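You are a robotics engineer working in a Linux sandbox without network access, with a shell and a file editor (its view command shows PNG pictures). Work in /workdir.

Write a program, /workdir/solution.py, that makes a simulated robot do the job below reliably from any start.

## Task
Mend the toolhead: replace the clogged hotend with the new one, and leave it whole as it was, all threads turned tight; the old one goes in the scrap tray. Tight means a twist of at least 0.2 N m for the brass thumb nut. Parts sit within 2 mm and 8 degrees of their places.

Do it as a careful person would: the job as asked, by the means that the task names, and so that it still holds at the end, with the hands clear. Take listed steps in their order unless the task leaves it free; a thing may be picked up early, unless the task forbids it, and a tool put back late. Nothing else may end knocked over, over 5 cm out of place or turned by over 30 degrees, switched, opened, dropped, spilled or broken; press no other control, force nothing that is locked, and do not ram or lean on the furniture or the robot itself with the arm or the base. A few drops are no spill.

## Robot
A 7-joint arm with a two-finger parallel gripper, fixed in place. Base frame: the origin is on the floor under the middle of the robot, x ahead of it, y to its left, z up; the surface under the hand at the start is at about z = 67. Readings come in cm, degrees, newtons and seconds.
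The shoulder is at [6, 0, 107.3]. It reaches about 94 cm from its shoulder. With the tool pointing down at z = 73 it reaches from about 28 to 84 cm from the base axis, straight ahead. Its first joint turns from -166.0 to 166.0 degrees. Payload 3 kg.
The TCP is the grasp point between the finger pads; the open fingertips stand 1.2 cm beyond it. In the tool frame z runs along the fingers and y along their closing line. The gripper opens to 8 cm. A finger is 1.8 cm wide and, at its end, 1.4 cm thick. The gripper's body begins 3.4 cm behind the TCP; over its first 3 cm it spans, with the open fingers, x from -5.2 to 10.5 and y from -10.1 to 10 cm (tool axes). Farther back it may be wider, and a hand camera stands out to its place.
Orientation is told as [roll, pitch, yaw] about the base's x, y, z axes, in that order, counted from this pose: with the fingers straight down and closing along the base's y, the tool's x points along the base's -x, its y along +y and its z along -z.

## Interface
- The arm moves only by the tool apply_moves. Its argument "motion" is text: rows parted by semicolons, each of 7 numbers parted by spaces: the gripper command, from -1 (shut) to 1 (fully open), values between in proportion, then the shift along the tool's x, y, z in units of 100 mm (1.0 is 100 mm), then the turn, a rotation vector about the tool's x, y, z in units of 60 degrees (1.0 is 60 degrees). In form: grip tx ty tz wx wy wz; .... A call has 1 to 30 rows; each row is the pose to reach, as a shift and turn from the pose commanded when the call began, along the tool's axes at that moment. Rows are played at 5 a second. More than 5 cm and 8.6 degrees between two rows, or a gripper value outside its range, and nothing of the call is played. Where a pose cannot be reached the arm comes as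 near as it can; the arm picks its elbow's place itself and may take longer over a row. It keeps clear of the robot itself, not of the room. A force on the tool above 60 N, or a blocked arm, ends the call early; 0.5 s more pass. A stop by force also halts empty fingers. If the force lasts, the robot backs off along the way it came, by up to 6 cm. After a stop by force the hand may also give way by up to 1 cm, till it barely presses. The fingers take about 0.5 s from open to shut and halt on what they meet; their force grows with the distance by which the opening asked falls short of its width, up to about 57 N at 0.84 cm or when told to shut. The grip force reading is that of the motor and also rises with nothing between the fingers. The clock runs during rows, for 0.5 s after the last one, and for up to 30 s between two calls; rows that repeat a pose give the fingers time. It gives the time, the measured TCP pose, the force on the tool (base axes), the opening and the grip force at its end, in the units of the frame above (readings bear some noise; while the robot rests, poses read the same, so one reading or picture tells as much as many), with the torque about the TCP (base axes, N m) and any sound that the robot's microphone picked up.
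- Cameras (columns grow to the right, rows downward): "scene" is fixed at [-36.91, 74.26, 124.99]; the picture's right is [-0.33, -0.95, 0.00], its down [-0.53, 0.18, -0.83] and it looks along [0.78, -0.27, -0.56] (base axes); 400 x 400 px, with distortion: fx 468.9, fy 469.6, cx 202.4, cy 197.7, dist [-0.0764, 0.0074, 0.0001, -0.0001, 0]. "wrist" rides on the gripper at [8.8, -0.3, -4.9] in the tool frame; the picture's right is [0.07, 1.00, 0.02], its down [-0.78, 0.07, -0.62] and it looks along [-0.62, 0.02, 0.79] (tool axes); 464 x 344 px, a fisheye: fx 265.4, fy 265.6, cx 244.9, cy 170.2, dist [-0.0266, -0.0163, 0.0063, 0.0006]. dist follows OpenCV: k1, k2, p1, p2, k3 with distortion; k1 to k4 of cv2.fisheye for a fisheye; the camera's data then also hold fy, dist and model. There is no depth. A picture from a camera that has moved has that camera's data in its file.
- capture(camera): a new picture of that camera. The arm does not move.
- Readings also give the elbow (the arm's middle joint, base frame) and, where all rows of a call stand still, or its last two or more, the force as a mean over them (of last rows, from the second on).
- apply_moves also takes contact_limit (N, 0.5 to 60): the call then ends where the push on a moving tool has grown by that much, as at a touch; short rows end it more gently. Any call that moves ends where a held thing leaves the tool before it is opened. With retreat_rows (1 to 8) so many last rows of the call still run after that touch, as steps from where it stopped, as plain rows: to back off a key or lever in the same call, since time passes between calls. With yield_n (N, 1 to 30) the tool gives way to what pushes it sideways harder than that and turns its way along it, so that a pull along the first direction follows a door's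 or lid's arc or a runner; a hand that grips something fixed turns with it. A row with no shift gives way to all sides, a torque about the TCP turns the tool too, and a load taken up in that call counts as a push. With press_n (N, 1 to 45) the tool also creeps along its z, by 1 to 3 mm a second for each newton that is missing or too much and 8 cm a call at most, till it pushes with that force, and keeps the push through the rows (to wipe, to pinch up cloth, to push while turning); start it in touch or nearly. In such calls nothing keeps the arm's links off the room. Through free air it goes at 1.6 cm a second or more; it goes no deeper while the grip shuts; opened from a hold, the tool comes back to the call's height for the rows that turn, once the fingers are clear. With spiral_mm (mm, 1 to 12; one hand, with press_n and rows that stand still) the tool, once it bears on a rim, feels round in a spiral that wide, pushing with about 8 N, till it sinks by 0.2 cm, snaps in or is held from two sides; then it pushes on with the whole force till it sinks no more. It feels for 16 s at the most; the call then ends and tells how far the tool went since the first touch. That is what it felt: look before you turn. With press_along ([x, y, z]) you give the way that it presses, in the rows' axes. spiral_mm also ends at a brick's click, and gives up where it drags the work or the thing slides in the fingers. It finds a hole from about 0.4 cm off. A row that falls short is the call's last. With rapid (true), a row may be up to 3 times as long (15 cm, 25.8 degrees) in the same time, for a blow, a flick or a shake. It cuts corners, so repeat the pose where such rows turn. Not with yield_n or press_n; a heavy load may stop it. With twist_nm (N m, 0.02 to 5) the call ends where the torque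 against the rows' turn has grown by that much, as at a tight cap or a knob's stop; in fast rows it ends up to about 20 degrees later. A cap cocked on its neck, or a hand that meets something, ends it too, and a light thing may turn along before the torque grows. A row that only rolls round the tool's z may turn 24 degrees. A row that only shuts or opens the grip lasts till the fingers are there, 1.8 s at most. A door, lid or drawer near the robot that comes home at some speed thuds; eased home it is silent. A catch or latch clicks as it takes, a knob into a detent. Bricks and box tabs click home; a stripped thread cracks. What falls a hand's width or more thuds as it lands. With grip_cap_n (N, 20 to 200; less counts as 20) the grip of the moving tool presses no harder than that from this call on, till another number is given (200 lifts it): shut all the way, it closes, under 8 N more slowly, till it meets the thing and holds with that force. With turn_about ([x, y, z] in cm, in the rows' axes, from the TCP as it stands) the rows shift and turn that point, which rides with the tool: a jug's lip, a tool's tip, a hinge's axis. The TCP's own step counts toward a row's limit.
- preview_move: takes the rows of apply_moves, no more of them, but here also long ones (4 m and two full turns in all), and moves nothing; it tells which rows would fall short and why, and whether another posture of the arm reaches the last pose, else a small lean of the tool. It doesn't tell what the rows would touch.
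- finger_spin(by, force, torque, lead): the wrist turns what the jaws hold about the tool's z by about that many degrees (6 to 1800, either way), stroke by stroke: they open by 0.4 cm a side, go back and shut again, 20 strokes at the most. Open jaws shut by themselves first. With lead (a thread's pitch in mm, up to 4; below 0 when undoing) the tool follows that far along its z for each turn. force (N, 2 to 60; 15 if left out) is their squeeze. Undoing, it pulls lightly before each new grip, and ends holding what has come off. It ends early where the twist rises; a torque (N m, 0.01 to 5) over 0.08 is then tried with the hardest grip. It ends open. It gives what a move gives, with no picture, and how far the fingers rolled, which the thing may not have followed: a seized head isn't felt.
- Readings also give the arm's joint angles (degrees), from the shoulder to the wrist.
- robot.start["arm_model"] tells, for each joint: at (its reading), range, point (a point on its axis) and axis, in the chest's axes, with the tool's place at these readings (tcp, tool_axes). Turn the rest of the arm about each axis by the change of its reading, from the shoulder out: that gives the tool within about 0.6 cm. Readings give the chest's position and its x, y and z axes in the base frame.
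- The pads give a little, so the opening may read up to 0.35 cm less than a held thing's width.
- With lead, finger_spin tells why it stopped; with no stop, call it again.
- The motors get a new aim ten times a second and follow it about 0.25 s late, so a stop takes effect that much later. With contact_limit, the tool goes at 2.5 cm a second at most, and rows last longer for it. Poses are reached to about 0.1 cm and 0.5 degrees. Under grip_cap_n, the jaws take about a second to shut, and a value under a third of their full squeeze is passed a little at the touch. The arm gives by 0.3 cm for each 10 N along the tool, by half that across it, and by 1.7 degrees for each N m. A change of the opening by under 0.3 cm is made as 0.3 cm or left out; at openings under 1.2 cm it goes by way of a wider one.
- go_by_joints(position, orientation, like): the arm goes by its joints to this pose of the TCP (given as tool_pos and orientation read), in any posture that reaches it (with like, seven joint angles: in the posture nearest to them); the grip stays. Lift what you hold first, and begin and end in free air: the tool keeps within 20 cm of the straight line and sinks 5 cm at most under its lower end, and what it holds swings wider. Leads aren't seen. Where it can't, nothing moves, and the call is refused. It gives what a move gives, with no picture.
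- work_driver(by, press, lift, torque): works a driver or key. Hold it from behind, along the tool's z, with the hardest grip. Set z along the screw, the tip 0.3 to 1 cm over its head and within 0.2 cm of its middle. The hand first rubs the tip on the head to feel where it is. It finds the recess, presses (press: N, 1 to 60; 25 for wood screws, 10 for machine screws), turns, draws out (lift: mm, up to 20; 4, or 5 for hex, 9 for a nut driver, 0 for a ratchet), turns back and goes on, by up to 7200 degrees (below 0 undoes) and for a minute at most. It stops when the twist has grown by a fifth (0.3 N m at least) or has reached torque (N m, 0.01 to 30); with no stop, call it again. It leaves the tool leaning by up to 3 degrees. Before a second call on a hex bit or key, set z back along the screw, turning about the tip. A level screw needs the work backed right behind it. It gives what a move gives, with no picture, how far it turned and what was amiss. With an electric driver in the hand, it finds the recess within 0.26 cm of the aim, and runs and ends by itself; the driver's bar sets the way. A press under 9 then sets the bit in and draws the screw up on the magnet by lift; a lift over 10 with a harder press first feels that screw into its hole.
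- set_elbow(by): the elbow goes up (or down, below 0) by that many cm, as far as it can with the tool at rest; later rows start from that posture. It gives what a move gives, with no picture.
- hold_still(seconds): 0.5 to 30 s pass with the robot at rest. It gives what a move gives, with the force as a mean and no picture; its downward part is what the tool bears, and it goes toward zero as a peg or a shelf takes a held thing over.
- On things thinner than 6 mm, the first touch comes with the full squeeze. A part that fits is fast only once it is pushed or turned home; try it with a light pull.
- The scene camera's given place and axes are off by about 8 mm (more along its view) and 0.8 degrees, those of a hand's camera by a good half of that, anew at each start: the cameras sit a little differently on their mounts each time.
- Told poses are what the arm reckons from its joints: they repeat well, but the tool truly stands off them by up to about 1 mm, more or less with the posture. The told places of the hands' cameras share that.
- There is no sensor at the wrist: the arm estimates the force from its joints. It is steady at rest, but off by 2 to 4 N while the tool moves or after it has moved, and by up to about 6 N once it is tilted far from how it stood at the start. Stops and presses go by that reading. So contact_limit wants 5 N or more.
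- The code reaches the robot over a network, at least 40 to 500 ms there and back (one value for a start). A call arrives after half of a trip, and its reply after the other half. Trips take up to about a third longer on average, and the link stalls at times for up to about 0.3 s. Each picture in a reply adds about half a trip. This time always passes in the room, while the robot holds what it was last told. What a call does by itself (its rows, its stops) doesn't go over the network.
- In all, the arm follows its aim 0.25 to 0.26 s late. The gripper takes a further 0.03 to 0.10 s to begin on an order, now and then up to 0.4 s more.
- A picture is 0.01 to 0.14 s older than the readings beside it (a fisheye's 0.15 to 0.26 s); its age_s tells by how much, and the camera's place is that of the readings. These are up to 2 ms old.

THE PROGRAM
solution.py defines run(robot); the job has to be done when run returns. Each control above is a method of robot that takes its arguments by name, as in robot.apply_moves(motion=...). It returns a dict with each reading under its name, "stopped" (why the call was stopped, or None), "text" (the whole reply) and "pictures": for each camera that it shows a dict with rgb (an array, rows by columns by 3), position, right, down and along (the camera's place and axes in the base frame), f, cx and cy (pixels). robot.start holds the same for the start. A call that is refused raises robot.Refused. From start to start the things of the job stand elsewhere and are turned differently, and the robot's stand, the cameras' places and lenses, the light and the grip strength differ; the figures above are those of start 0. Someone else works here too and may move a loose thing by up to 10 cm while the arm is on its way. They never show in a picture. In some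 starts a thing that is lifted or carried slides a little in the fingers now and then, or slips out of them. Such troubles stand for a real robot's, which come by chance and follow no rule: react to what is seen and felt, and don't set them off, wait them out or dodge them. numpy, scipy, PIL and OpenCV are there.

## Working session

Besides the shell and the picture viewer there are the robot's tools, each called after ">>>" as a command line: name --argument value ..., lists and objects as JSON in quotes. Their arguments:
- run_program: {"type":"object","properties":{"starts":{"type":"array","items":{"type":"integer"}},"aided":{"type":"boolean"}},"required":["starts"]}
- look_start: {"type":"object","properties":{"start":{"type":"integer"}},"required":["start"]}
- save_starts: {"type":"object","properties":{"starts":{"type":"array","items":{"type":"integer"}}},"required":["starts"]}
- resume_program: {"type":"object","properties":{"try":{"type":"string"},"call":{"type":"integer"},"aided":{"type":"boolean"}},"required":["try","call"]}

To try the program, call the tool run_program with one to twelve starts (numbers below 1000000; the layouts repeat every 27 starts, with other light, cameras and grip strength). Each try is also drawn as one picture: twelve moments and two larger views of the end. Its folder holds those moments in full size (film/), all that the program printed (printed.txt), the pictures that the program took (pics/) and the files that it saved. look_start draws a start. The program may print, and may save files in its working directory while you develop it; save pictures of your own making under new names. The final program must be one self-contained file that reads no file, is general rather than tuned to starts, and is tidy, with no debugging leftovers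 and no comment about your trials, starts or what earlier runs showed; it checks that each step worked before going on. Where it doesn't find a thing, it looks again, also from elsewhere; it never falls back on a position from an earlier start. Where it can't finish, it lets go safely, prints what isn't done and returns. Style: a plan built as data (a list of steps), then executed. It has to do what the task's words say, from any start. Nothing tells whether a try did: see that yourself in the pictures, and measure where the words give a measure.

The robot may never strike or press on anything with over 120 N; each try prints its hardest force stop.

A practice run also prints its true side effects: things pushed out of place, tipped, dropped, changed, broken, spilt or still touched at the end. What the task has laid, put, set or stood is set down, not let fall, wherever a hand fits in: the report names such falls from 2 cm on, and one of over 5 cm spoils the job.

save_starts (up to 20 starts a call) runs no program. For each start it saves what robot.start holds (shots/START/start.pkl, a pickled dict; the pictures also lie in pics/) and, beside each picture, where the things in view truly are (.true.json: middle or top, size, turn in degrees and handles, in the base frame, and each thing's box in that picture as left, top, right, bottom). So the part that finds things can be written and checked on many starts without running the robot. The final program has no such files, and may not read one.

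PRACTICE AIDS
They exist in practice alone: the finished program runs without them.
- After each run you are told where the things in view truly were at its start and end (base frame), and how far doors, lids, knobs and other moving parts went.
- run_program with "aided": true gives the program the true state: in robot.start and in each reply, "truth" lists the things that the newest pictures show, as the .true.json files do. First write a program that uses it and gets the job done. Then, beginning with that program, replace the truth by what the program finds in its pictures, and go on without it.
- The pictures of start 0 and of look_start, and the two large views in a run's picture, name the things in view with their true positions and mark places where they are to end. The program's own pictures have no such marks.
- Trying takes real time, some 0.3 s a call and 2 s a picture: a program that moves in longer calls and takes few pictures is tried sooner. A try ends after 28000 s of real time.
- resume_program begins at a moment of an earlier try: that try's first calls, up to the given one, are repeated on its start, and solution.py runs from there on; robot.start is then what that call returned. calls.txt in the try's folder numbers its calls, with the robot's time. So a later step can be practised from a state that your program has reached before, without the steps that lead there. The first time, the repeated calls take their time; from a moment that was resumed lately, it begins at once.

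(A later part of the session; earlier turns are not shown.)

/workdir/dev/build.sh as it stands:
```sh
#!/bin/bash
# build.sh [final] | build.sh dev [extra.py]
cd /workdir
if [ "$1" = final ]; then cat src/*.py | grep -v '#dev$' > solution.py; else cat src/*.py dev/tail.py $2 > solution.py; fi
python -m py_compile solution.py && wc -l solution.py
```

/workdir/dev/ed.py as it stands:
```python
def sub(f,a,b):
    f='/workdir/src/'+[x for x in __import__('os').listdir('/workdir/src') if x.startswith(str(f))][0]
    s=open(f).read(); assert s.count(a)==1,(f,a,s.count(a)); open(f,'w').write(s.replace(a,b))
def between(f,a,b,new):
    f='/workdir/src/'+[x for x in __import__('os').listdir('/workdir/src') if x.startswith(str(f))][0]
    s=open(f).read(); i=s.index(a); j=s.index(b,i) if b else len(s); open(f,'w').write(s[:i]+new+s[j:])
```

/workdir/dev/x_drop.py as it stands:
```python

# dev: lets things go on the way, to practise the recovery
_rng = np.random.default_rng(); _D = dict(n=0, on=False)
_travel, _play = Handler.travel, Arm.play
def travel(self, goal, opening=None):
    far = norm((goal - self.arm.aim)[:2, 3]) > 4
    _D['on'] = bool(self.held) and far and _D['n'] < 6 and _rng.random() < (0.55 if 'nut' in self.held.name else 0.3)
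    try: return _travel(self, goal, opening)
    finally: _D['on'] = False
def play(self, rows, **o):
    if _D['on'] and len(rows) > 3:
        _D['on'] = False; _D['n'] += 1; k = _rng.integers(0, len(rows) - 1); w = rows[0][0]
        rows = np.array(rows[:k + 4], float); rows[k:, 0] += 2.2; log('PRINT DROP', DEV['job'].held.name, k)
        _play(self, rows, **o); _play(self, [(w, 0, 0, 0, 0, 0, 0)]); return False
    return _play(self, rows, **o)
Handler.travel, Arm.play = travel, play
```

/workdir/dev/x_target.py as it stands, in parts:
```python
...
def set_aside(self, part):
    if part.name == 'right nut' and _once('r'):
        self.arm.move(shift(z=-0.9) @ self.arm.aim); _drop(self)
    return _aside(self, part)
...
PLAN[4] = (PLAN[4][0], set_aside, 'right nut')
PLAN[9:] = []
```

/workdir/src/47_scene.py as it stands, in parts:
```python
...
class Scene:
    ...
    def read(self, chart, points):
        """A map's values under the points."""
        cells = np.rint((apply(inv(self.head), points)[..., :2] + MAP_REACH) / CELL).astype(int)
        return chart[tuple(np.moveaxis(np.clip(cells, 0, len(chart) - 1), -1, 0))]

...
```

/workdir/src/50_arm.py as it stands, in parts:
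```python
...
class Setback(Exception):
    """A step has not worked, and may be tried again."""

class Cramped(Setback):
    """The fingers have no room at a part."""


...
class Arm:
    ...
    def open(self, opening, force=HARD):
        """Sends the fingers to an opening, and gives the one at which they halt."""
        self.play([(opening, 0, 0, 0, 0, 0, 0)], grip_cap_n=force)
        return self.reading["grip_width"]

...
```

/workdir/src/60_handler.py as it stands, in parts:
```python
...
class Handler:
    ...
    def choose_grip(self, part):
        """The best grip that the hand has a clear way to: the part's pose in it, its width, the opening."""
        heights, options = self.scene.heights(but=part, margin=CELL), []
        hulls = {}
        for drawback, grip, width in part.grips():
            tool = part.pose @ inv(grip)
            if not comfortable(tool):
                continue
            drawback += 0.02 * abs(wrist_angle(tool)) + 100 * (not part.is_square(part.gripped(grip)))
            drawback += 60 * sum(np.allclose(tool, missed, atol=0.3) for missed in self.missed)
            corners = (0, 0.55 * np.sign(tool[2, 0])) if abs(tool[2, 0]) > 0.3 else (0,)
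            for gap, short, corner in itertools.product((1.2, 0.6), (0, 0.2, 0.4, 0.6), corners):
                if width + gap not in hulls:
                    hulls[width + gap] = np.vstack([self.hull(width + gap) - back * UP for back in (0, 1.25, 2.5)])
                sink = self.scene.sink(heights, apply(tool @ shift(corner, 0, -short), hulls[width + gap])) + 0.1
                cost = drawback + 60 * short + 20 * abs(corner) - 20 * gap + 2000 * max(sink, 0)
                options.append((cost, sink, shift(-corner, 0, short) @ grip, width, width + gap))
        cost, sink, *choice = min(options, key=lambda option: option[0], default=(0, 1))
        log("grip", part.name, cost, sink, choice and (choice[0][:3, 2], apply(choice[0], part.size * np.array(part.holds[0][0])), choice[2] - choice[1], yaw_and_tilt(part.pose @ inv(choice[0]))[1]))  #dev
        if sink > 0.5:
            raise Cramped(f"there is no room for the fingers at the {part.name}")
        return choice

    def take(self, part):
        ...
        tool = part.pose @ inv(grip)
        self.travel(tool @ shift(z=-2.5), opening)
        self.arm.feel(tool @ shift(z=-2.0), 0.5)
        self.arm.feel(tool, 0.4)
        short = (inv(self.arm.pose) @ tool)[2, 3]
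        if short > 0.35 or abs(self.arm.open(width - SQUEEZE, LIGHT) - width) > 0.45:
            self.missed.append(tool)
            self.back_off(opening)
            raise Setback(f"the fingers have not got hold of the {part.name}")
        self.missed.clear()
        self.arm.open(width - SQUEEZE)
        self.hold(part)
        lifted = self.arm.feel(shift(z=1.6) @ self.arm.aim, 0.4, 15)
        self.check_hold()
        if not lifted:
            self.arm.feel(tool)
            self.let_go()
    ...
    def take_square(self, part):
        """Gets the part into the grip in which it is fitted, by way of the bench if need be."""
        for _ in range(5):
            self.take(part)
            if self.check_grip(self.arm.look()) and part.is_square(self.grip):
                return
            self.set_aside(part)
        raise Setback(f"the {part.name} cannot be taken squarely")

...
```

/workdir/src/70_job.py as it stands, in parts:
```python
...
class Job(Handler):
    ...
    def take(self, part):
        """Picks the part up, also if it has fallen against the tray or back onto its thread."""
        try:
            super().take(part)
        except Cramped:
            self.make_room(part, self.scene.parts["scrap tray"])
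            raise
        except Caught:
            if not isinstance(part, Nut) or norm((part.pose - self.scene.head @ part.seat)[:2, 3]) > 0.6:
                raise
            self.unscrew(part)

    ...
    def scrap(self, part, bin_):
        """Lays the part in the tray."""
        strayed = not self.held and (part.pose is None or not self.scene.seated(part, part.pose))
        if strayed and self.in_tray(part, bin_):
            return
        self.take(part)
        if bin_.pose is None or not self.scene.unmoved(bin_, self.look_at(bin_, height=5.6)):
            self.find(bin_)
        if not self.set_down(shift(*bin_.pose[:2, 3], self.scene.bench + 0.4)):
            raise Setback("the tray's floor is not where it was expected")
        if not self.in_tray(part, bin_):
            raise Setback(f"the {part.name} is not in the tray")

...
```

>>> run_program --starts '[24,25,8,555,563,238,1,3]' --aided true

```text
start 24: the program ran to its end; ended at 610 s after 293 calls; force stops 0; side effects: none; picture: runs/036_start24/film.png
truly, at the start (base frame, cm): new hotend middle [39.8, 60.0, 76.5], turned 114.0 degrees; fan shroud middle [23.1, 66.3, 80.0], turned -47.0 degrees; brass thumb nut middle [19.6, 70.0, 80.7], turned -47.0 degrees; brass thumb nut middle [26.6, 62.6, 80.7], turned -47.0 degrees; clogged hotend middle [23.0, 66.3, 78.0], turned -47.0 degrees; scrap tray top [16.1, 81.1, 75.8], turned 139.0 degrees
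truly, at the end (base frame, cm): new hotend middle [39.8, 60.0, 76.5], turned 114.0 degrees; fan shroud middle [12.2, 56.1, 76.2], turned -47.0 degrees; brass thumb nut middle [9.7, 66.1, 76.3], turned -71.0 degrees; brass thumb nut middle [22.1, 53.0, 76.3], turned -66.0 degrees; clogged hotend middle [13.6, 82.8, 77.0], turned -43.0 degrees; scrap tray top [13.8, 83.2, 75.8], turned 137.0 degrees; scrap tray middle [13.8, 83.2, 76.9], turned 137.0 degrees; levelling wheel middle [2.1, 88.7, 76.3], turned -85.0 degrees; levelling wheel middle [8.5, 94.7, 76.3], turned -45.0 degrees; linear bearing middle [-7.8, 81.9, 76.7], turned -30.0 degrees; levelling wheel middle [-2.7, 95.1, 76.3], turned -14.0 degrees; linear bearing middle [-10.3, 77.5, 76.7], turned -30.0 degrees; levelling wheel middle [3.9, 104.8, 76.3], turned 4.0 degrees; bearing rest middle [-13.0, 81.9, 75.8], turned -30.0 degrees; toolhead leaflet middle [40.2, 84.9, 90.2], turned -48.0 degrees; linear bearing middle [-15.6, 86.4, 76.7], turned -30.0 degrees
set the right nut aside: the right nut has slipped out of the fingers
set the left nut aside: the left nut has slipped out of the fingers
put the clogged hotend in the scrap tray: the clogged hotend has slipped out of the fingers
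put the clogged hotend in the scrap tray: there is no room for the fingers at the clogged hotend
The toolhead is mended.

start 25: the program ran to its end; ended at 537 s after 289 calls; force stops 0; side effects: none; picture: runs/036_start25/film.png
truly, at the start (base frame, cm): new hotend middle [18.5, 42.9, 67.7], turned -75.0 degrees; fan shroud middle [16.1, 64.3, 70.7], turned -39.0 degrees; brass thumb nut middle [12.7, 67.1, 71.2], turned -39.0 degrees; brass thumb nut middle [19.5, 61.6, 71.2], turned -39.0 degrees; clogged hotend middle [16.1, 64.3, 68.9], turned -39.0 degrees; scrap tray top [4.6, 74.2, 67.1], turned -39.0 degrees; red t-shirt middle [57.7, 32.7, 66.9], its own corners (two of the hem, then the upper outer ends) [[56.6, 9.4, 66.9], [35.1, 26.9, 67.0], [47.2, 53.4, 67.0], [80.1, 26.6, 67.0]], the middle of its top edge [68.2, 45.6, 66.9], 100% lying open
truly, at the end (base frame, cm): new hotend middle [18.5, 42.9, 67.7], turned -75.0 degrees; fan shroud middle [9.1, 55.9, 67.4], turned -39.0 degrees; brass thumb nut middle [3.5, 63.1, 67.5], turned -80.0 degrees; brass thumb nut middle [17.5, 51.8, 67.5], turned 125.0 degrees; clogged hotend middle [2.7, 75.6, 68.0], turned -40.0 degrees; scrap tray top [2.9, 75.6, 67.1], turned -39.0 degrees; scrap tray middle [2.9, 75.6, 68.0], turned -39.0 degrees; levelling wheel middle [-3.4, 83.5, 67.5], turned 9.0 degrees; levelling wheel middle [-13.3, 85.1, 67.5], turned -91.0 degrees; linear bearing middle [-15.8, 75.9, 67.8], turned -26.0 degrees; levelling wheel middle [-2.4, 96.1, 67.5], turned -77.0 degrees; toolhead leaflet middle [28.7, 82.4, 79.2], turned -38.0 degrees; bearing rest middle [-19.9, 75.7, 67.0], turned -26.0 degrees; levelling wheel middle [-10.5, 97.6, 67.5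], turned -71.0 degrees; heated bed middle [-28.4, 96.9, 68.4], turned -39.0 degrees
set the right nut aside: the right nut has slipped out of the fingers
set the left nut aside: the left nut has slipped out of the fingers
put the clogged hotend in the scrap tray: the clogged hotend has slipped out of the fingers
put the clogged hotend in the scrap tray: there is no room for the fingers at the clogged hotend
The toolhead is mended.

start 8: the program ran to its end; ended at 479 s after 285 calls; force stops 0; side effects: none; picture: runs/036_start8/film.png
truly, at the start (base frame, cm): new hotend middle [44.8, 57.8, 64.4], turned 54.0 degrees; fan shroud middle [27.5, 63.7, 67.5], turned -1.0 degrees; brass thumb nut middle [23.1, 63.8, 68.0], turned -1.0 degrees; brass thumb nut middle [32.0, 63.6, 68.0], turned -1.0 degrees; clogged hotend middle [27.5, 63.6, 65.7], turned -1.0 degrees; scrap tray top [13.0, 65.8, 63.8], turned 5.0 degrees; linear bearing middle [-2.9, 48.6, 64.5], turned -20.0 degrees; linear bearing middle [-10.0, 51.1, 64.5], turned -20.0 degrees; linear bearing middle [-1.6, 52.3, 64.5], turned -20.0 degrees; bearing rest middle [-5.8, 51.7, 63.8], turned -20.0 degrees; linear bearing middle [-8.7, 54.8, 64.5], turned -20.0 degrees; belt clamp middle [-25.2, 45.8, 64.1], turned 2.0 degrees; levelling wheel middle [-9.7, 62.4, 64.2], turned -13.0 degrees; levelling wheel middle [-7.1, 69.3, 64.2], turned -42.0 degrees; heated bed middle [-23.8, 64.7, 65.0], turned -9.0 degrees; scrap tray middle [13.0, 65.8, 64.7], turned 5.0 degrees
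truly, at the end (base frame, cm): new hotend middle [44.8, 57.8, 64.4], turned 54.0 degrees; fan shroud middle [27.3, 52.7, 64.2], turned -1.0 degrees; brass thumb nut middle [18.3, 55.0, 64.3], turned -16.0 degrees; brass thumb nut middle [36.3, 54.5, 64.3], turned 5.0 degrees; clogged hotend middle [10.8, 65.4, 64.8], turned 0.0 degrees; scrap tray top [10.7, 65.7, 63.8], turned 4.0 degrees; scrap tray middle [10.7, 65.7, 64.7], turned 4.0 degrees; levelling wheel middle [-1.2, 73.6, 64.2], turned -35.0 degrees; levelling wheel middle [-7.1, 69.3, 64.2], turned -42.0 degrees; linear bearing middle [-1.6, 52.3, 64.5], turned -20.0 degrees; levelling wheel middle [-9.7, 62.4, 64.2], turned -13.0 degrees; levelling wheel middle [-9.3, 76.4, 64.2], turned -51.0 degrees; bearing rest middle [-5.8, 51.7, 63.8], turned -20.0 degrees; linear bearing middle [-2.9, 48.6, 64.5], turned -20.0 degrees; linear bearing middle [-8.7, 54.8, 64.5], turned -20.0 degrees; linear bearing middle [-10.0, 51.1, 64.5], turned -20.0 degrees
set the right nut aside: the right nut has slipped out of the fingers
set the left nut aside: the left nut has slipped out of the fingers
put the clogged hotend in the scrap tray: the clogged hotend has slipped out of the fingers
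put the clogged hotend in the scrap tray: there is no room for the fingers at the clogged hotend
The toolhead is mended.

start 555: the program ran to its end; ended at 734 s after 401 calls; force stops 0; side effects: none; picture: runs/036_start555/film.png
truly, at the start (base frame, cm): new hotend middle [37.7, 71.0, 68.2], turned 149.0 degrees; fan shroud middle [28.9, 66.7, 71.2], turned -43.0 degrees; brass thumb nut middle [25.7, 69.8, 71.8], turned 149.0 degrees; brass thumb nut middle [32.2, 63.6, 71.8], turned -43.0 degrees; clogged hotend middle [28.9, 66.7, 69.4], turned -43.0 degrees; scrap tray top [17.1, 71.7, 67.5], turned -38.0 degrees
truly, at the end (base frame, cm): new hotend middle [37.7, 71.0, 68.2], turned 149.0 degrees; fan shroud middle [19.9, 56.0, 67.9], turned -44.0 degrees; brass thumb nut middle [12.7, 62.8, 68.0], turned -124.0 degrees; brass thumb nut middle [29.3, 54.0, 68.0], turned -62.0 degrees; clogged hotend middle [15.1, 73.0, 68.5], turned -40.0 degrees; scrap tray top [15.2, 73.2, 67.5], turned -39.0 degrees; scrap tray middle [15.2, 73.2, 68.5], turned -39.0 degrees; levelling wheel middle [6.8, 90.5, 68.0], turned -32.0 degrees; linear bearing middle [-2.8, 81.5, 68.3], turned -29.0 degrees; linear bearing middle [-4.9, 77.7, 68.3], turned -29.0 degrees; bearing rest middle [-7.3, 81.5, 67.5], turned -29.0 degrees; levelling wheel middle [11.3, 100.0, 68.0], turned -1.0 degrees; levelling wheel middle [-2.3, 95.1, 68.0], turned -58.0 degrees; linear bearing middle [-9.7, 85.3, 68.3], turned -29.0 degrees; levelling wheel middle [4.0, 100.0, 68.0], turned -43.0 degrees; linear bearing middle [-11.8, 81.5, 68.3], turned -29.0 degrees
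set the right nut aside: the right nut has slipped out of the fingers
set the left nut aside: the left nut has slipped out of the fingers
put the clogged hotend in the scrap tray: the clogged hotend has slipped out of the fingers
put the clogged hotend in the scrap tray: the clogged hotend is no longer where it was
put the clogged hotend in the scrap tray: the clogged hotend is no longer where it was
put the clogged hotend in the scrap tray: there is no room for the fingers at the clogged hotend
The toolhead is mended.

start 563: the program ran to its end; ended at 540 s after 296 calls; force stops 0; side effects: none; picture: runs/036_start563/film.png
truly, at the start (base frame, cm): new hotend middle [34.0, 43.5, 65.5], turned 156.0 degrees; fan shroud middle [24.5, 54.8, 68.5], turned -48.0 degrees; brass thumb nut middle [21.6, 58.1, 69.3], turned -37.0 degrees; brass thumb nut middle [27.5, 51.5, 69.2], turned 66.0 degrees; clogged hotend middle [24.5, 54.8, 66.7], turned -48.0 degrees; scrap tray top [12.6, 69.1, 64.8], turned -42.0 degrees; linear bearing middle [-16.9, 74.2, 65.5], turned -1.0 degrees; linear bearing middle [-9.3, 74.1, 65.5], turned -1.0 degrees; bearing rest middle [-13.0, 76.3, 64.8], turned -1.0 degrees; linear bearing middle [-16.8, 78.6, 65.5], turned -1.0 degrees; linear bearing middle [-9.2, 78.5, 65.5], turned -1.0 degrees; levelling wheel middle [1.3, 76.7, 65.2], turned -94.0 degrees
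truly, at the end (base frame, cm): new hotend middle [34.0, 43.5, 65.5], turned 156.0 degrees; fan shroud middle [16.6, 47.3, 65.2], turned -48.0 degrees; brass thumb nut middle [11.9, 55.2, 65.3], turned -124.0 degrees; clogged hotend middle [10.7, 70.3, 65.8], turned -50.0 degrees; scrap tray top [10.9, 70.5, 64.8], turned -41.0 degrees; scrap tray middle [10.9, 70.5, 65.7], turned -41.0 degrees; levelling wheel middle [1.3, 76.7, 65.2], turned -94.0 degrees; levelling wheel middle [10.6, 86.5, 65.2], turned -40.0 degrees; levelling wheel middle [-3.9, 83.9, 65.2], turned -44.0 degrees; levelling wheel middle [5.2, 90.9, 65.2], turned -71.0 degrees; linear bearing middle [-9.3, 74.1, 65.5], turned -1.0 degrees; linear bearing middle [-9.2, 78.5, 65.5], turned -1.0 degrees; toolhead leaflet middle [36.3, 79.7, 76.6], turned -66.0 degrees; bearing rest middle [-13.0, 76.3, 64.8], turned -1.0 degrees; linear bearing middle [-16.9, 74.2, 65.5], turned -1.0 degrees; linear bearing middle [-16.8, 78.6, 65.5], turned -1.0 degrees
set the right nut aside: the right nut has slipped out of the fingers
set the left nut aside: the left nut has slipped out of the fingers
put the clogged hotend in the scrap tray: the clogged hotend has slipped out of the fingers
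put the clogged hotend in the scrap tray: there is no room for the fingers at the clogged hotend
The toolhead is mended.

start 238: the program ran to its end; ended at 745 s after 467 calls; force stops 0; side effects: ph scrap was pushed out of place; picture: runs/036_start238/film.png
truly, at the start (base frame, cm): new hotend middle [21.1, 56.1, 75.0], turned 43.0 degrees; fan shroud middle [20.1, 70.2, 78.7], turned -46.0 degrees; brass thumb nut middle [16.4, 74.0, 79.3], turned -46.0 degrees; brass thumb nut middle [23.8, 66.4, 79.4], turned -96.0 degrees; clogged hotend middle [20.1, 70.1, 76.5], turned -46.0 degrees; scrap tray top [6.4, 83.2, 74.2], turned -33.0 degrees
truly, at the end (base frame, cm): new hotend middle [21.1, 56.1, 75.0], turned 43.0 degrees; fan shroud middle [6.6, 59.8, 74.7], turned -46.0 degrees; brass thumb nut middle [6.7, 69.7, 74.8], turned 29.0 degrees; brass thumb nut middle [16.5, 54.0, 74.8], turned 98.0 degrees; clogged hotend middle [17.8, 48.5, 75.0], turned 134.0 degrees; scrap tray top [2.9, 87.7, 74.2], turned -48.0 degrees
set the right nut aside: the right nut has slipped out of the fingers
set the left nut aside: the left nut has slipped out of the fingers
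put the clogged hotend in the scrap tray: the clogged hotend has slipped out of the fingers
put the clogged hotend in the scrap tray: the tray's floor is not where it was expected
put the clogged hotend in the scrap tray: the tray's floor is not where it was expected
put the clogged hotend in the scrap tray: the tray's floor is not where it was expected
put the clogged hotend in the scrap tray: the tray's floor is not where it was expected
put the clogged hotend in the scrap tray: the tray's floor is not where it was expected
put the clogged hotend in the scrap tray: the tray's floor is not where it was expected
put the clogged hotend in the scrap tray: the tray's floor is not where it was expected
put the clogged hotend in the scrap tray: the tray's floor is not where it was expected
put the clogged hotend in the scrap tray: the tray's floor is not where it was expected
Not done: put the clogged hotend in the scrap tray

start 1: the program ran to its end; ended at 546 s after 309 calls; force stops 0; side effects: none; picture: runs/036_start1/film.png
truly, at the start (base frame, cm): new hotend middle [11.9, 51.4, 69.1], turned -130.0 degrees; fan shroud middle [25.8, 59.7, 72.5], turned -47.0 degrees; brass thumb nut middle [22.5, 63.2, 73.1], turned -47.0 degrees; brass thumb nut middle [29.1, 56.1, 73.1], turned 71.0 degrees; clogged hotend middle [25.8, 59.6, 70.5], turned -47.0 degrees; scrap tray top [13.7, 69.7, 68.4], turned -48.0 degrees; red t-shirt middle [62.8, 23.2, 68.3], its own corners (two of the hem, then the upper outer ends) [[58.4, -1.1, 68.2], [38.3, 20.2, 68.3], [54.6, 46.2, 68.3], [85.3, 13.6, 68.3]], the middle of its top edge [75.5, 35.2, 68.2], 100% lying open
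truly, at the end (base frame, cm): new hotend middle [11.9, 51.4, 69.1], turned -130.0 degrees; fan shroud middle [21.0, 43.0, 68.8], turned -47.0 degrees; brass thumb nut middle [12.7, 58.7, 69.0], turned 150.0 degrees; brass thumb nut middle [26.1, 46.3, 69.0], turned 117.0 degrees; clogged hotend middle [13.4, 69.9, 69.5], turned -49.0 degrees; scrap tray top [13.6, 69.7, 68.4], turned -49.0 degrees; scrap tray middle [13.6, 69.7, 69.4], turned -49.0 degrees; levelling wheel middle [5.2, 77.4, 68.8], turned -27.0 degrees; levelling wheel middle [11.5, 83.7, 68.8], turned -65.0 degrees; linear bearing middle [-4.3, 73.8, 69.2], turned -2.0 degrees; linear bearing middle [-4.1, 78.2, 69.2], turned -2.0 degrees; levelling wheel middle [1.0, 84.9, 68.8], turned 8.0 degrees; bearing rest middle [-8.1, 76.2, 68.4], turned -2.0 degrees; linear bearing middle [-12.1, 74.1, 69.2], turned -2.0 degrees; linear bearing middle [-11.9, 78.5, 69.2], turned -2.0 degrees; toolhead leaflet middle [42.2, 74.2, 81.5], turned -54.0 degrees
set the right nut aside: the right nut has slipped out of the fingers
set the left nut aside: the left nut has slipped out of the fingers
put the clogged hotend in the scrap tray: the clogged hotend has slipped out of the fingers
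The toolhead is mended.

start 3: the program ran to its end; ended at 1198 s after 623 calls; force stops 0; side effects: none; picture: runs/036_start3/film.png
truly, at the start (base frame, cm): new hotend middle [5.3, 55.1, 74.3], turned -72.0 degrees; fan shroud middle [17.9, 67.4, 77.9], turned -42.0 degrees; brass thumb nut middle [14.0, 70.9, 78.7], turned 139.0 degrees; brass thumb nut middle [21.9, 63.8, 78.8], turned -3.0 degrees; clogged hotend middle [17.9, 67.3, 75.8], turned -42.0 degrees; scrap tray top [4.0, 78.1, 73.5], turned -41.0 degrees; red t-shirt middle [64.2, 28.5, 73.4], its own corners (two of the hem, then the upper outer ends) [[61.6, 2.4, 73.3], [38.4, 23.2, 73.4], [53.4, 52.3, 73.4], [88.9, 20.5, 73.4]], the middle of its top edge [76.6, 42.4, 73.3], 100% lying open
truly, at the end (base frame, cm): new hotend middle [5.3, 55.1, 74.3], turned -72.0 degrees; fan shroud middle [14.0, 48.1, 74.0], turned -42.0 degrees; brass thumb nut middle [4.6, 66.0, 74.1], turned 110.0 degrees; brass thumb nut middle [23.6, 46.5, 74.1], turned -148.0 degrees; clogged hotend middle [-0.3, 74.5, 74.3], turned -40.0 degrees; scrap tray top [5.0, 80.1, 73.5], turned -41.0 degrees; scrap tray middle [5.0, 80.1, 74.5], turned -41.0 degrees; linear bearing middle [-14.3, 82.5, 74.3], turned -40.0 degrees; linear bearing middle [-17.4, 78.7, 74.3], turned -40.0 degrees; levelling wheel middle [-9.6, 89.9, 74.0], turned -67.0 degrees; bearing rest middle [-19.1, 83.3, 73.5], turned -40.0 degrees; linear bearing middle [-20.8, 87.9, 74.3], turned -40.0 degrees; linear bearing middle [-23.9, 84.1, 74.3], turned -40.0 degrees; levelling wheel middle [-8.1, 100.3, 74.0], turned -47.0 degrees; levelling wheel middle [-16.5, 100.6, 74.0], turned -58.0 degrees; toolhead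 leaflet middle [27.8, 97.9, 86.3], turned -40.0 degrees
set the right nut aside: the right nut has slipped out of the fingers
set the left nut aside: the left nut has slipped out of the fingers
put the clogged hotend in the scrap tray: the clogged hotend has slipped out of the fingers
put the clogged hotend in the scrap tray: the fingers have not got hold of the clogged hotend
put the clogged hotend in the scrap tray: the fingers have not got hold of the clogged hotend
put the clogged hotend in the scrap tray: the fingers have not got hold of the clogged hotend
put the clogged hotend in the scrap tray: the fingers have not got hold of the clogged hotend
put the clogged hotend in the scrap tray: the fingers have not got hold of the clogged hotend
put the clogged hotend in the scrap tray: the fingers have not got hold of the clogged hotend
put the clogged hotend in the scrap tray: the fingers have not got hold of the clogged hotend
put the clogged hotend in the scrap tray: the fingers have not got hold of the clogged hotend
put the clogged hotend in the scrap tray: the fingers have not got hold of the clogged hotend
Not done: put the clogged hotend in the scrap tray
```

```bash
cd /workdir; sed -n '/clogged hotend has slipped/,$p' runs/036_start238/log.txt | grep -vE "refine|aim off|hold_" | cut -c1-175 | head -62
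```

```text
 397.9 PRINT put the clogged hotend in the scrap tray: the clogged hotend has slipped out of the fingers
 397.9 ===== put the clogged hotend in the scrap tray
 398.9     . 233 apply [-7.49 26.54 11.08] 87.4 [ 16.7 -13.7] F [0.0, 1.8, 0.9] T -0.08 w 0.00 38.50 [ 87  64  16  59 -22  38 -25]  
 402.6     . 234 apply [-7.19 24.87 10.63] -0.1 [11.  -8.8] F [0.5, 1.5, -0.7] T 0.25 w 7.99 0.00 [94 65  4 54 -4 48 53]  
 403.7 shot 38
 403.7   est clogged hotend [-7.65 25.55  1.63] true [-9.6  26.33  1.22] err [ 1.95 -0.78  0.41] dyaw 126.56 tilt 16.20 [73.8, 76.2]
 405.7     . 237 apply [-7.34 24.    9.41] 0.0 [ 9.4 -7.5] F [1.3, -0.1, -0.1] T 0.14 w 7.99 0.00 [94 65  4 54 -4 49 53]  
 406.7 shot 39
 409.2     . 240 apply [-8.27 24.99  9.35] 60.0 [10.7 -8.7] F [0.3, 1.0, 0.4] T 0.02 w 7.99 0.00 [ 89  65  13  56 -16  47  -2]  
 410.3 shot 40
 412.8     . 243 apply [-9.62 25.31  9.29] 120.2 [ 9.4 -7.2] F [-0.9, 1.7, -0.2] T 0.03 w 7.99 0.00 [ 85  66  22  55 -26  50 -57]  
 413.9 shot 41
 413.9   est clogged hotend [-9.42 26.52  0.9 ] true [-9.6  26.33  1.22] err [ 0.18  0.18 -0.32] dyaw 179.82 tilt 1.53 [73.8, 76.2]
 427.0     . 246 apply [-9.15 24.98  9.34] -0.4 [ 9.6 -7.4] F [-0.1, 0.4, 0.1] T 0.14 w 7.99 0.20 [96 64  2 56 -2 48 54]  
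 428.1 shot 42
 428.1   est clogged hotend [-9.56 26.26  1.12] true [-9.6  26.33  1.22] err [ 0.04 -0.07 -0.1 ] dyaw -178.33 tilt 3.26 [73.8, 76.2]
 430.0     . 249 apply [-9.1  24.97  9.41] -0.1 [ 7.9 -6. ] F [-0.1, 0.4, -0.5] T 0.24 w 7.99 0.10 [96 66  2 52 -2 52 54]  
 431.1 shot 43
 433.7     . 252 apply [-9.96 25.87  9.38] 60.2 [ 9.6 -7.1] F [0.9, 0.3, 0.5] T 0.13 w 7.99 0.10 [ 91  65  12  54 -13  49  -2]  
 434.7 shot 44
 437.4     . 255 apply [-11.29  26.19   9.43] 119.9 [ 8.1 -5.9] F [-0.8, 0.8, -0.7] T 0.06 w 7.99 0.10 [ 88  67  21  54 -23  53 -57]  
 438.5 shot 45
 438.5   est clogged hotend [-9.62 26.33  1.21] true [-9.6  26.33  1.22] err [-0.01 -0.   -0.01] dyaw 179.50 tilt 0.38 [73.8, 76.2]
 438.5 grip clogged hotend 122.84 -0.04 (array([-0.2 , -0.17, -0.96]), array([-0.  , -0.  ,  0.88]), np.float64(1.2000000000000002), array([15.63,  2.79,  0.  ]))
 445.5     . 258 apply [-10.29  25.31   5.51] 95.1 [13.3 -8.9] F [0.4, 0.9, 0.5] T 0.02 w 3.49 0.10 [ 87  66  16  62 -21  38 -33]  
 446.5 shot 46
 446.5   est clogged hotend [-9.62 26.35  1.23] true [-9.6  26.33  1.22] err [-0.02  0.01  0.01] dyaw 179.39 tilt 0.44 [73.8, 76.2]
 446.5 grip clogged hotend 116.84 -0.01 (array([-0.41, -0.09, -0.91]), array([ 0.55, -0.  ,  0.48]), np.float64(1.2000000000000002), array([19.18, 14.52, -0.  ]))
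 448.9     . 261 apply [-9.82 25.65  4.46] 95.2 [23.7 -3.1] F [0.8, 1.2, 0.6] T 0.08 w 3.49 0.10 [ 80  69  25  64 -16  31 -42]  
 449.9     . 262 apply [-9.8  25.85  3.78] 95.2 [23.7 -3. ] F [1.0, 0.8, 0.7] T 0.06 w 3.49 0.10 [ 80  71  25  62 -16  31 -42]  
 451.6     . 263 apply [-9.71 26.69  1.87] 95.2 [23.7 -3. ] F [1.3, 0.4, 0.9] T 0.35 w 3.49 0.00 [ 82  75  25  56 -16  32 -43]  
 453.0     . 264 apply [-9.7  26.68  1.87] 95.2 [23.7 -3. ] F [1.4, 0.4, 1.0] T 0.35 w 2.27 18.80 [ 82  75  25  56 -16  32 -43]  
 454.2     . 265 apply [-9.7  26.68  1.87] 95.2 [23.7 -3. ] F [1.1, 0.4, 0.9] T 0.34 w 2.23 50.50 [ 82  75  25  56 -16  32 -43]  
 455.6     . 266 apply [-9.72 26.69  3.53] 95.2 [23.7 -3. ] F [1.2, -0.2, -1.2] T 0.03 w 2.23 50.00 [ 82  73  25  58 -16  33 -42]  
 456.4     . 267 apply [-9.69 26.64  4.54] 95.2 [23.7 -3. ] F [0.2, -0.5, -1.1] T -0.13 w 2.23 50.10 [ 81  71  25  59 -16  33 -42]  
 460.2     . 268 apply [-0.39 22.59  5.76] 0.4 [ 20.4 -19.3] F [0.2, 1.1, -0.8] T 0.04 w 2.23 50.70 [92 72 -2 54  2 26 46]  
 461.2 shot 47
 461.2 unmoved [2.04]
 462.9     . 271 apply [-1.54 21.37 13.32] -0.1 [ 13.2 -12.4] F [-0.4, 1.5, 0.3] T 0.07 w 2.23 50.60 [92 62 -1 56  2 44 47]  
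 464.0 shot 48
 464.0   est scrap tray [ 0.51 24.68  1.2 ] true [-0.03 24.54  1.42] err [ 0.55  0.14 -0.22] dyaw -0.21 tilt 1.56 [73.8, 76.6]
 465.9     . 274 apply [-0.92 21.55 13.19] -0.1 [ 13.3 -12.4] F [0.6, 0.5, -0.9] T -0.04 w 2.23 50.30 [92 64 -1 52  2 46 46]  
 467.0 shot 49
 469.6     . 277 apply [-1.91 22.52 13.08] 59.9 [ 14.9 -13.3] F [0.6, 0.1, -0.7] T 0.09 w 2.23 50.00 [ 87  64   9  55 -10  42  -8]  
 470.7 shot 50
 473.2     . 280 apply [-3.09 22.81 13.2 ] 120.1 [ 13.4 -12. ] F [0.6, 1.6, -0.9] T 0.13 w 2.23 50.30 [ 83  64  18  55 -21  46 -63]  
 474.2 shot 51
 474.2   est scrap tray [-0.03 24.68  1.18] true [-0.03 24.54  1.42] err [ 0.01  0.13 -0.24] dyaw -0.39 tilt 1.49 [73.8, 76.6]
 479.1 shot 52
 479.1 in_hand clogged hotend [ 0.03 -0.01 -0.05  0.02 -0.12 -0.02] 0.79 2.52
 479.1 in_hand clogged hotend [ 0.02 -0.01 -0.08  0.07 -7.24  0.02] 0.47 2.52
 479.1   est clogged hotend [-2.68 22.4  12.76] true [-2.7  22.39 12.72] err [0.02 0.02 0.04] dyaw -128.03 tilt 21.23 [84.1, 88.9]
 484.2     . 285 apply [ 0.13 24.71  6.84] 12.8 [ 21.2 -43.3] F [1.4, 1.1, -0.7] T 0.08 w 2.23 51.20 [109  78 -31  55  -2   9  58]  
 485.3     . 286 apply [ 0.18 24.63  6.15] 12.5 [ 20.9 -43.4] F [0.4, 1.7, -1.7] T -0.01 w 2.23 50.70 [109  80 -31  54  -2   9  58]  
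 487.5     . 287 apply [ 0.16 24.6   4.62] 12.4 [ 20.8 -43.4] F [1.2, 1.6, -1.3] T 0.05 w 2.23 50.90 [108  82 -32  51  -2   9  59]  
 487.5 set_down clogged hotend -23.72 4.94 -1.00
 488.4     . 288 apply [ 0.18 24.59  6.59] 12.4 [ 20.8 -43.4] F [0.4, 2.1, -2.6] T -0.03 w 2.23 51.30 [109  79 -31  55  -2   9  58]  
 488.4 PRINT put the clogged hotend in the scrap tray: the tray's floor is not where it was expected
 488.4 ===== put the clogged hotend in the scrap tray
 490.2     . 289 apply [-0.35 22.81  5.42] 0.1 [ 20.7 -18.9] F [0.2, 0.3, -2.2] T -0.07 w 2.23 51.00 [94 73 -4 52  7 27 44]  
 491.3 shot 53
 491.3 unmoved [1.89]
```

```bash
cd /workdir && sed -n '/clogged hotend has slipped/,$p' runs/036_start3/log.txt | grep -E -B7 "not got hold" | grep -vE "refine|aim off|hold_" | cut -c1-190 | head -40;  sed -n '/clogged hotend has slipped/,$p' runs/036_start3/log.txt | grep -E "est |shot" | cut -c1-140 | awk '/shot/{printf "%s ", $3; next}{print}' | head -12
```

```text
 463.0 grip clogged hotend 267.73 -0.00 (array([ 0.  , -0.5 , -0.87]), array([-2.38,  0.  ,  1.85]), np.float64(1.1999999999999997), array([ 19.84, -22.5 ,  -0.  ]))
 465.8     . 255 apply [-11.5   15.88   4.89] 83.9 [ -3.  -29.9] F [0.5, -1.3, 1.3] T 0.04 w 3.46 0.10 [ 95  46   4  97 -59  32  15]  
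 466.6     . 256 apply [-11.18  15.93   4.45] 83.8 [ -3.1 -29.8] F [0.2, -2.1, 0.1] T 0.08 w 3.46 0.10 [ 95  47   4  96 -59  32  15]  
 468.4     . 257 apply [-10.19  15.69   2.76] 83.8 [ -3.1 -29.8] F [0.1, -2.4, -0.4] T 0.07 w 3.46 0.00 [ 94  50   3  94 -59  31  15]  
 470.5     . 258 apply [-10.22  15.82   3.02] 83.9 [ -3.5 -29.9] F [0.7, -2.3, 5.8] T -0.02 w 1.31 0.50 [ 94  50   3  94 -59  32  15]  
 472.4     . 259 apply [-10.27  15.81   3.05] 83.9 [ -3.6 -29.8] F [0.7, -0.5, 0.0] T -0.10 w 3.38 0.10 [ 94  50   4  94 -59  32  14]  
 473.6     . 260 apply [-11.75  15.92   5.31] 83.9 [ -3.6 -29.8] F [1.8, -0.8, -0.9] T 0.03 w 3.38 0.10 [ 95  46   4  97 -58  33  15]  
 473.6 PRINT put the clogged hotend in the scrap tray: the fingers have not got hold of the clogged hotend
--
 555.2 grip clogged hotend 624.98 0.17 (array([ 0.  , -0.5 , -0.87]), array([-2.38,  0.  ,  1.85]), np.float64(0.6000000000000001), array([ 20.76, -21.66,  -0.  ]))
 557.9     . 300 apply [-11.24  15.9    4.91] 86.3 [ -2.2 -30. ] F [-1.1, -0.6, 0.0] T 0.00 w 2.86 0.00 [ 94  47   5  97 -60  31  14]  
 558.7     . 301 apply [-10.9   15.85   4.47] 86.3 [ -2.2 -30. ] F [-1.9, -1.4, 0.6] T -0.01 w 2.86 0.10 [ 94  47   5  96 -60  31  14]  
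 560.4     . 302 apply [-9.95 15.83  2.81] 86.3 [ -2.2 -30. ] F [-1.4, -1.9, -0.1] T -0.02 w 2.86 0.10 [ 93  50   4  94 -61  30  13]  
 562.0     . 303 apply [-9.95 15.87  3.02] 86.2 [ -2.  -30.1] F [-1.0, -0.5, 3.0] T -0.11 w 1.33 1.70 [ 93  50   4  94 -61  30  14]  
 563.5     . 304 apply [-9.98 15.87  3.03] 86.3 [ -1.9 -30.1] F [0.0, -1.1, -2.6] T -0.12 w 2.81 0.00 [ 93  50   4  94 -61  30  14]  
 564.5     . 305 apply [-11.45  15.9    5.37] 86.4 [ -2.1 -29.8] F [0.7, -1.5, -2.6] T -0.04 w 2.81 0.10 [ 93  46   5  98 -60  32  13]  
 564.5 PRINT put the clogged hotend in the scrap tray: the fingers have not got hold of the clogged hotend
--
 646.0 grip clogged hotend 928.95 0.33 (array([ 0.  , -0.5 , -0.87]), array([-2.38,  0.  ,  1.85]), np.float64(1.1999999999999997), array([ 21.76, -20.65,  -0.  ]))
 648.7     . 345 apply [-10.9   15.91   4.92] 89.2 [ -1.  -29.9] F [-1.5, -1.2, -1.6] T 0.00 w 3.38 0.00 [ 92  47   6  97 -62  30  11]  
 649.5     . 346 apply [-10.67  15.92   4.56] 89.1 [ -0.9 -30. ] F [-1.3, -1.0, -1.8] T 0.19 w 3.38 0.10 [ 92  48   6  96 -62  30  11]  
 651.5     . 347 apply [-9.69 15.92  2.86] 89.1 [ -0.9 -30.1] F [-1.8, 0.8, 0.4] T 0.00 w 3.38 0.80 [ 92  50   5  94 -62  30  11]  
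 653.3     . 348 apply [-9.66 15.93  2.98] 89.2 [ -0.7 -30.3] F [-0.2, -0.6, 5.5] T -0.05 w 1.35 1.90 [ 92  50   5  94 -63  29  12]  
 655.2     . 349 apply [-9.72 15.92  3.01] 89.2 [ -0.8 -30.1] F [-0.6, 0.3, -2.0] T -0.07 w 3.42 0.10 [ 92  50   5  94 -62  29  12]  
 656.3     . 350 apply [-11.13  15.91   5.34] 89.2 [ -0.7 -30.2] F [-1.1, -0.3, -0.9] T -0.03 w 3.42 0.10 [ 92  46   6  98 -62  30  12]  
 656.3 PRINT put the clogged hotend in the scrap tray: the fingers have not got hold of the clogged hotend
--
 736.2 grip clogged hotend 858.17 0.30 (array([ 0.  , -0.5 , -0.87]), array([-2.38,  0.  ,  1.85]), np.float64(1.1999999999999997), array([ 22.32, -20.05,   0.  ]))
 738.9     . 390 apply [-10.63  15.78   4.94] 90.5 [ -0.1 -30. ] F [-2.1, -0.6, -1.1] T -0.04 w 3.46 0.00 [ 91  47   7  97 -63  30  11]  
 739.9     . 391 apply [-10.38  15.8    4.53] 90.5 [ -0.1 -30. ] F [-1.1, 0.4, -0.6] T -0.09 w 3.46 0.10 [ 91  48   6  96 -63  30  11]  
 741.7     . 392 apply [-9.38 15.87  2.87] 90.6 [  0.  -30.1] F [-2.1, -2.0, 1.2] T -0.04 w 3.46 0.20 [ 91  51   6  93 -64  29  11]  
 743.9     . 393 apply [-9.36 15.86  2.96] 90.2 [  0.1 -30.3] F [0.8, -0.7, 5.4] T 0.08 w 1.51 9.20 [ 91  51   6  94 -64  29  11]  
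 745.8     . 394 apply [-9.42 15.87  3.  ] 90.2 [  0.  -30.3] F [-0.3, -0.6, -2.8] T 0.01 w 3.47 0.00 [ 91  50   6  94 -64  29  11]  
 746.9     . 395 apply [-10.88  15.82   5.42] 90.5 [  0. -30.] F [-0.8, -1.4, -2.7] T 0.11 w 3.47 0.00 [ 91  46   7  98 -63  30  11]  
 746.9 PRINT put the clogged hotend in the scrap tray: the fingers have not got hold of the clogged hotend
--
 827.9 grip clogged hotend 267.95 -0.15 (array([ 0.  , -0.5 , -0.87]), array([-2.38,  0.  ,  1.85]), np.float64(1.1999999999999997), array([ 19.48, -23.59,   0.  ]))
 830.3     . 435 apply [-10.21  16.09   5.15] 94.3 [ -4.6 -30.5] F [1.1, -2.0, -0.7] T 0.13 w 3.40 0.10 [ 90  48   9  94 -62  37   4]  
 831.1     . 436 apply [-9.97 16.12  4.65] 94.3 [ -4.6 -30.5] F [0.6, -0.8, -1.4] T 0.04 w 3.40 0.00 [ 90  49   9  93 -62  37   4]  
 832.8     . 437 apply [-8.92 15.96  3.  ] 94.2 [ -4.5 -30.5] F [-1.4, -0.1, -0.4] T 0.08 w 3.40 0.10 [ 90  52   9  90 -63  36   4]  
36  411.4   est clogged hotend [-7.5  16.93  1.01] true [-9.01 17.9   1.03] err [ 1.51 -0.98 -0.03] dyaw 121.22 tilt 2.80 [73.1, 75.5]
37 38 39  422.8   est clogged hotend [-8.99 17.98  1.19] true [-9.01 17.9   1.03] err [0.01 0.08 0.15] dyaw 179.94 tilt 0.32 [73.1, 75.5]
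40  440.2   est clogged hotend [-8.24 17.58  1.43] true [-9.01 17.9   1.03] err [ 0.76 -0.32  0.4 ] dyaw 155.18 tilt 17.62 [73.1, 75.5]
41 42 43  451.5   est clogged hotend [-9.02 17.97  1.2 ] true [-9.01 17.9   1.03] err [-0.01  0.07  0.17] dyaw 180.00 tilt 0.17 [73.1, 75.5]
44  463.0   est clogged hotend [-9.02 18.    1.16] true [-9.01 17.9   1.03] err [-0.02  0.1   0.13] dyaw 179.61 tilt 0.12 [73.1, 75.5]
45  479.0   est clogged hotend [-8.06 17.75  1.33] true [-8.86 18.04  1.03] err [ 0.8  -0.28  0.3 ] dyaw 62.69 tilt 15.65 [73.1, 75.5]
46 47 48  490.1   est clogged hotend [-8.82 18.09  1.21] true [-8.86 18.04  1.03] err [0.04 0.05 0.18] dyaw 90.31 tilt 0.04 [73.1, 75.5]
49  507.9   est clogged hotend [-7.99 17.7   1.45] true [-8.86 18.04  1.03] err [ 0.87 -0.34  0.42] dyaw 64.29 tilt 18.11 [73.1, 75.5]
50 51 52  519.1   est clogged hotend [-8.83 18.09  1.2 ] true [-8.86 18.04  1.03] err [0.03 0.05 0.17] dyaw 90.18 tilt 0.14 [73.1, 75.5]
53  531.7   est scrap tray [-1.24 17.45  1.42] true [-1.24 17.5   1.23] err [-0.01 -0.05  0.19] dyaw 0.31 tilt 0.86 [73.1, 75.9]
54 55 56  542.6   est scrap tray [-1.26 17.61  1.45] true [-1.24 17.5   1.23] err [-0.02  0.11  0.22] dyaw 0.28 tilt 1.27 [73.1, 75.9]
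57  555.2   est clogged hotend [-8.84 18.14  1.14] true [-8.86 18.04  1.03] err [0.02 0.1  0.1 ] dyaw 90.10 tilt 0.19 [73.1, 75.5]
```

```bash
cd /workdir && python - <<'E'
exec(open('dev/ed.py').read())
sub(50,'''class Cramped(Setback):
    """The fingers have no room at a part."""''','''class NoHold(Setback):
    """The fingers cannot get hold of a part."""''')
sub(60,"raise Cramped(","raise NoHold(")
sub(60,'raise Setback(f"the fingers have not got hold','raise NoHold(f"the fingers have not got hold')
sub(70,"except Cramped:","except NoHold:")
sub(70,'''            raise Setback("the tray's floor is not where it was expected")''','''            self.set_aside(part)
            raise Setback("the tray's floor is not where it was expected")''')
E
sed -i 's/^PLAN\[9:\] = \[\]$//' dev/x_target.py; dev/build.sh dev dev/x_drop.py
```

```text
1661 solution.py
```

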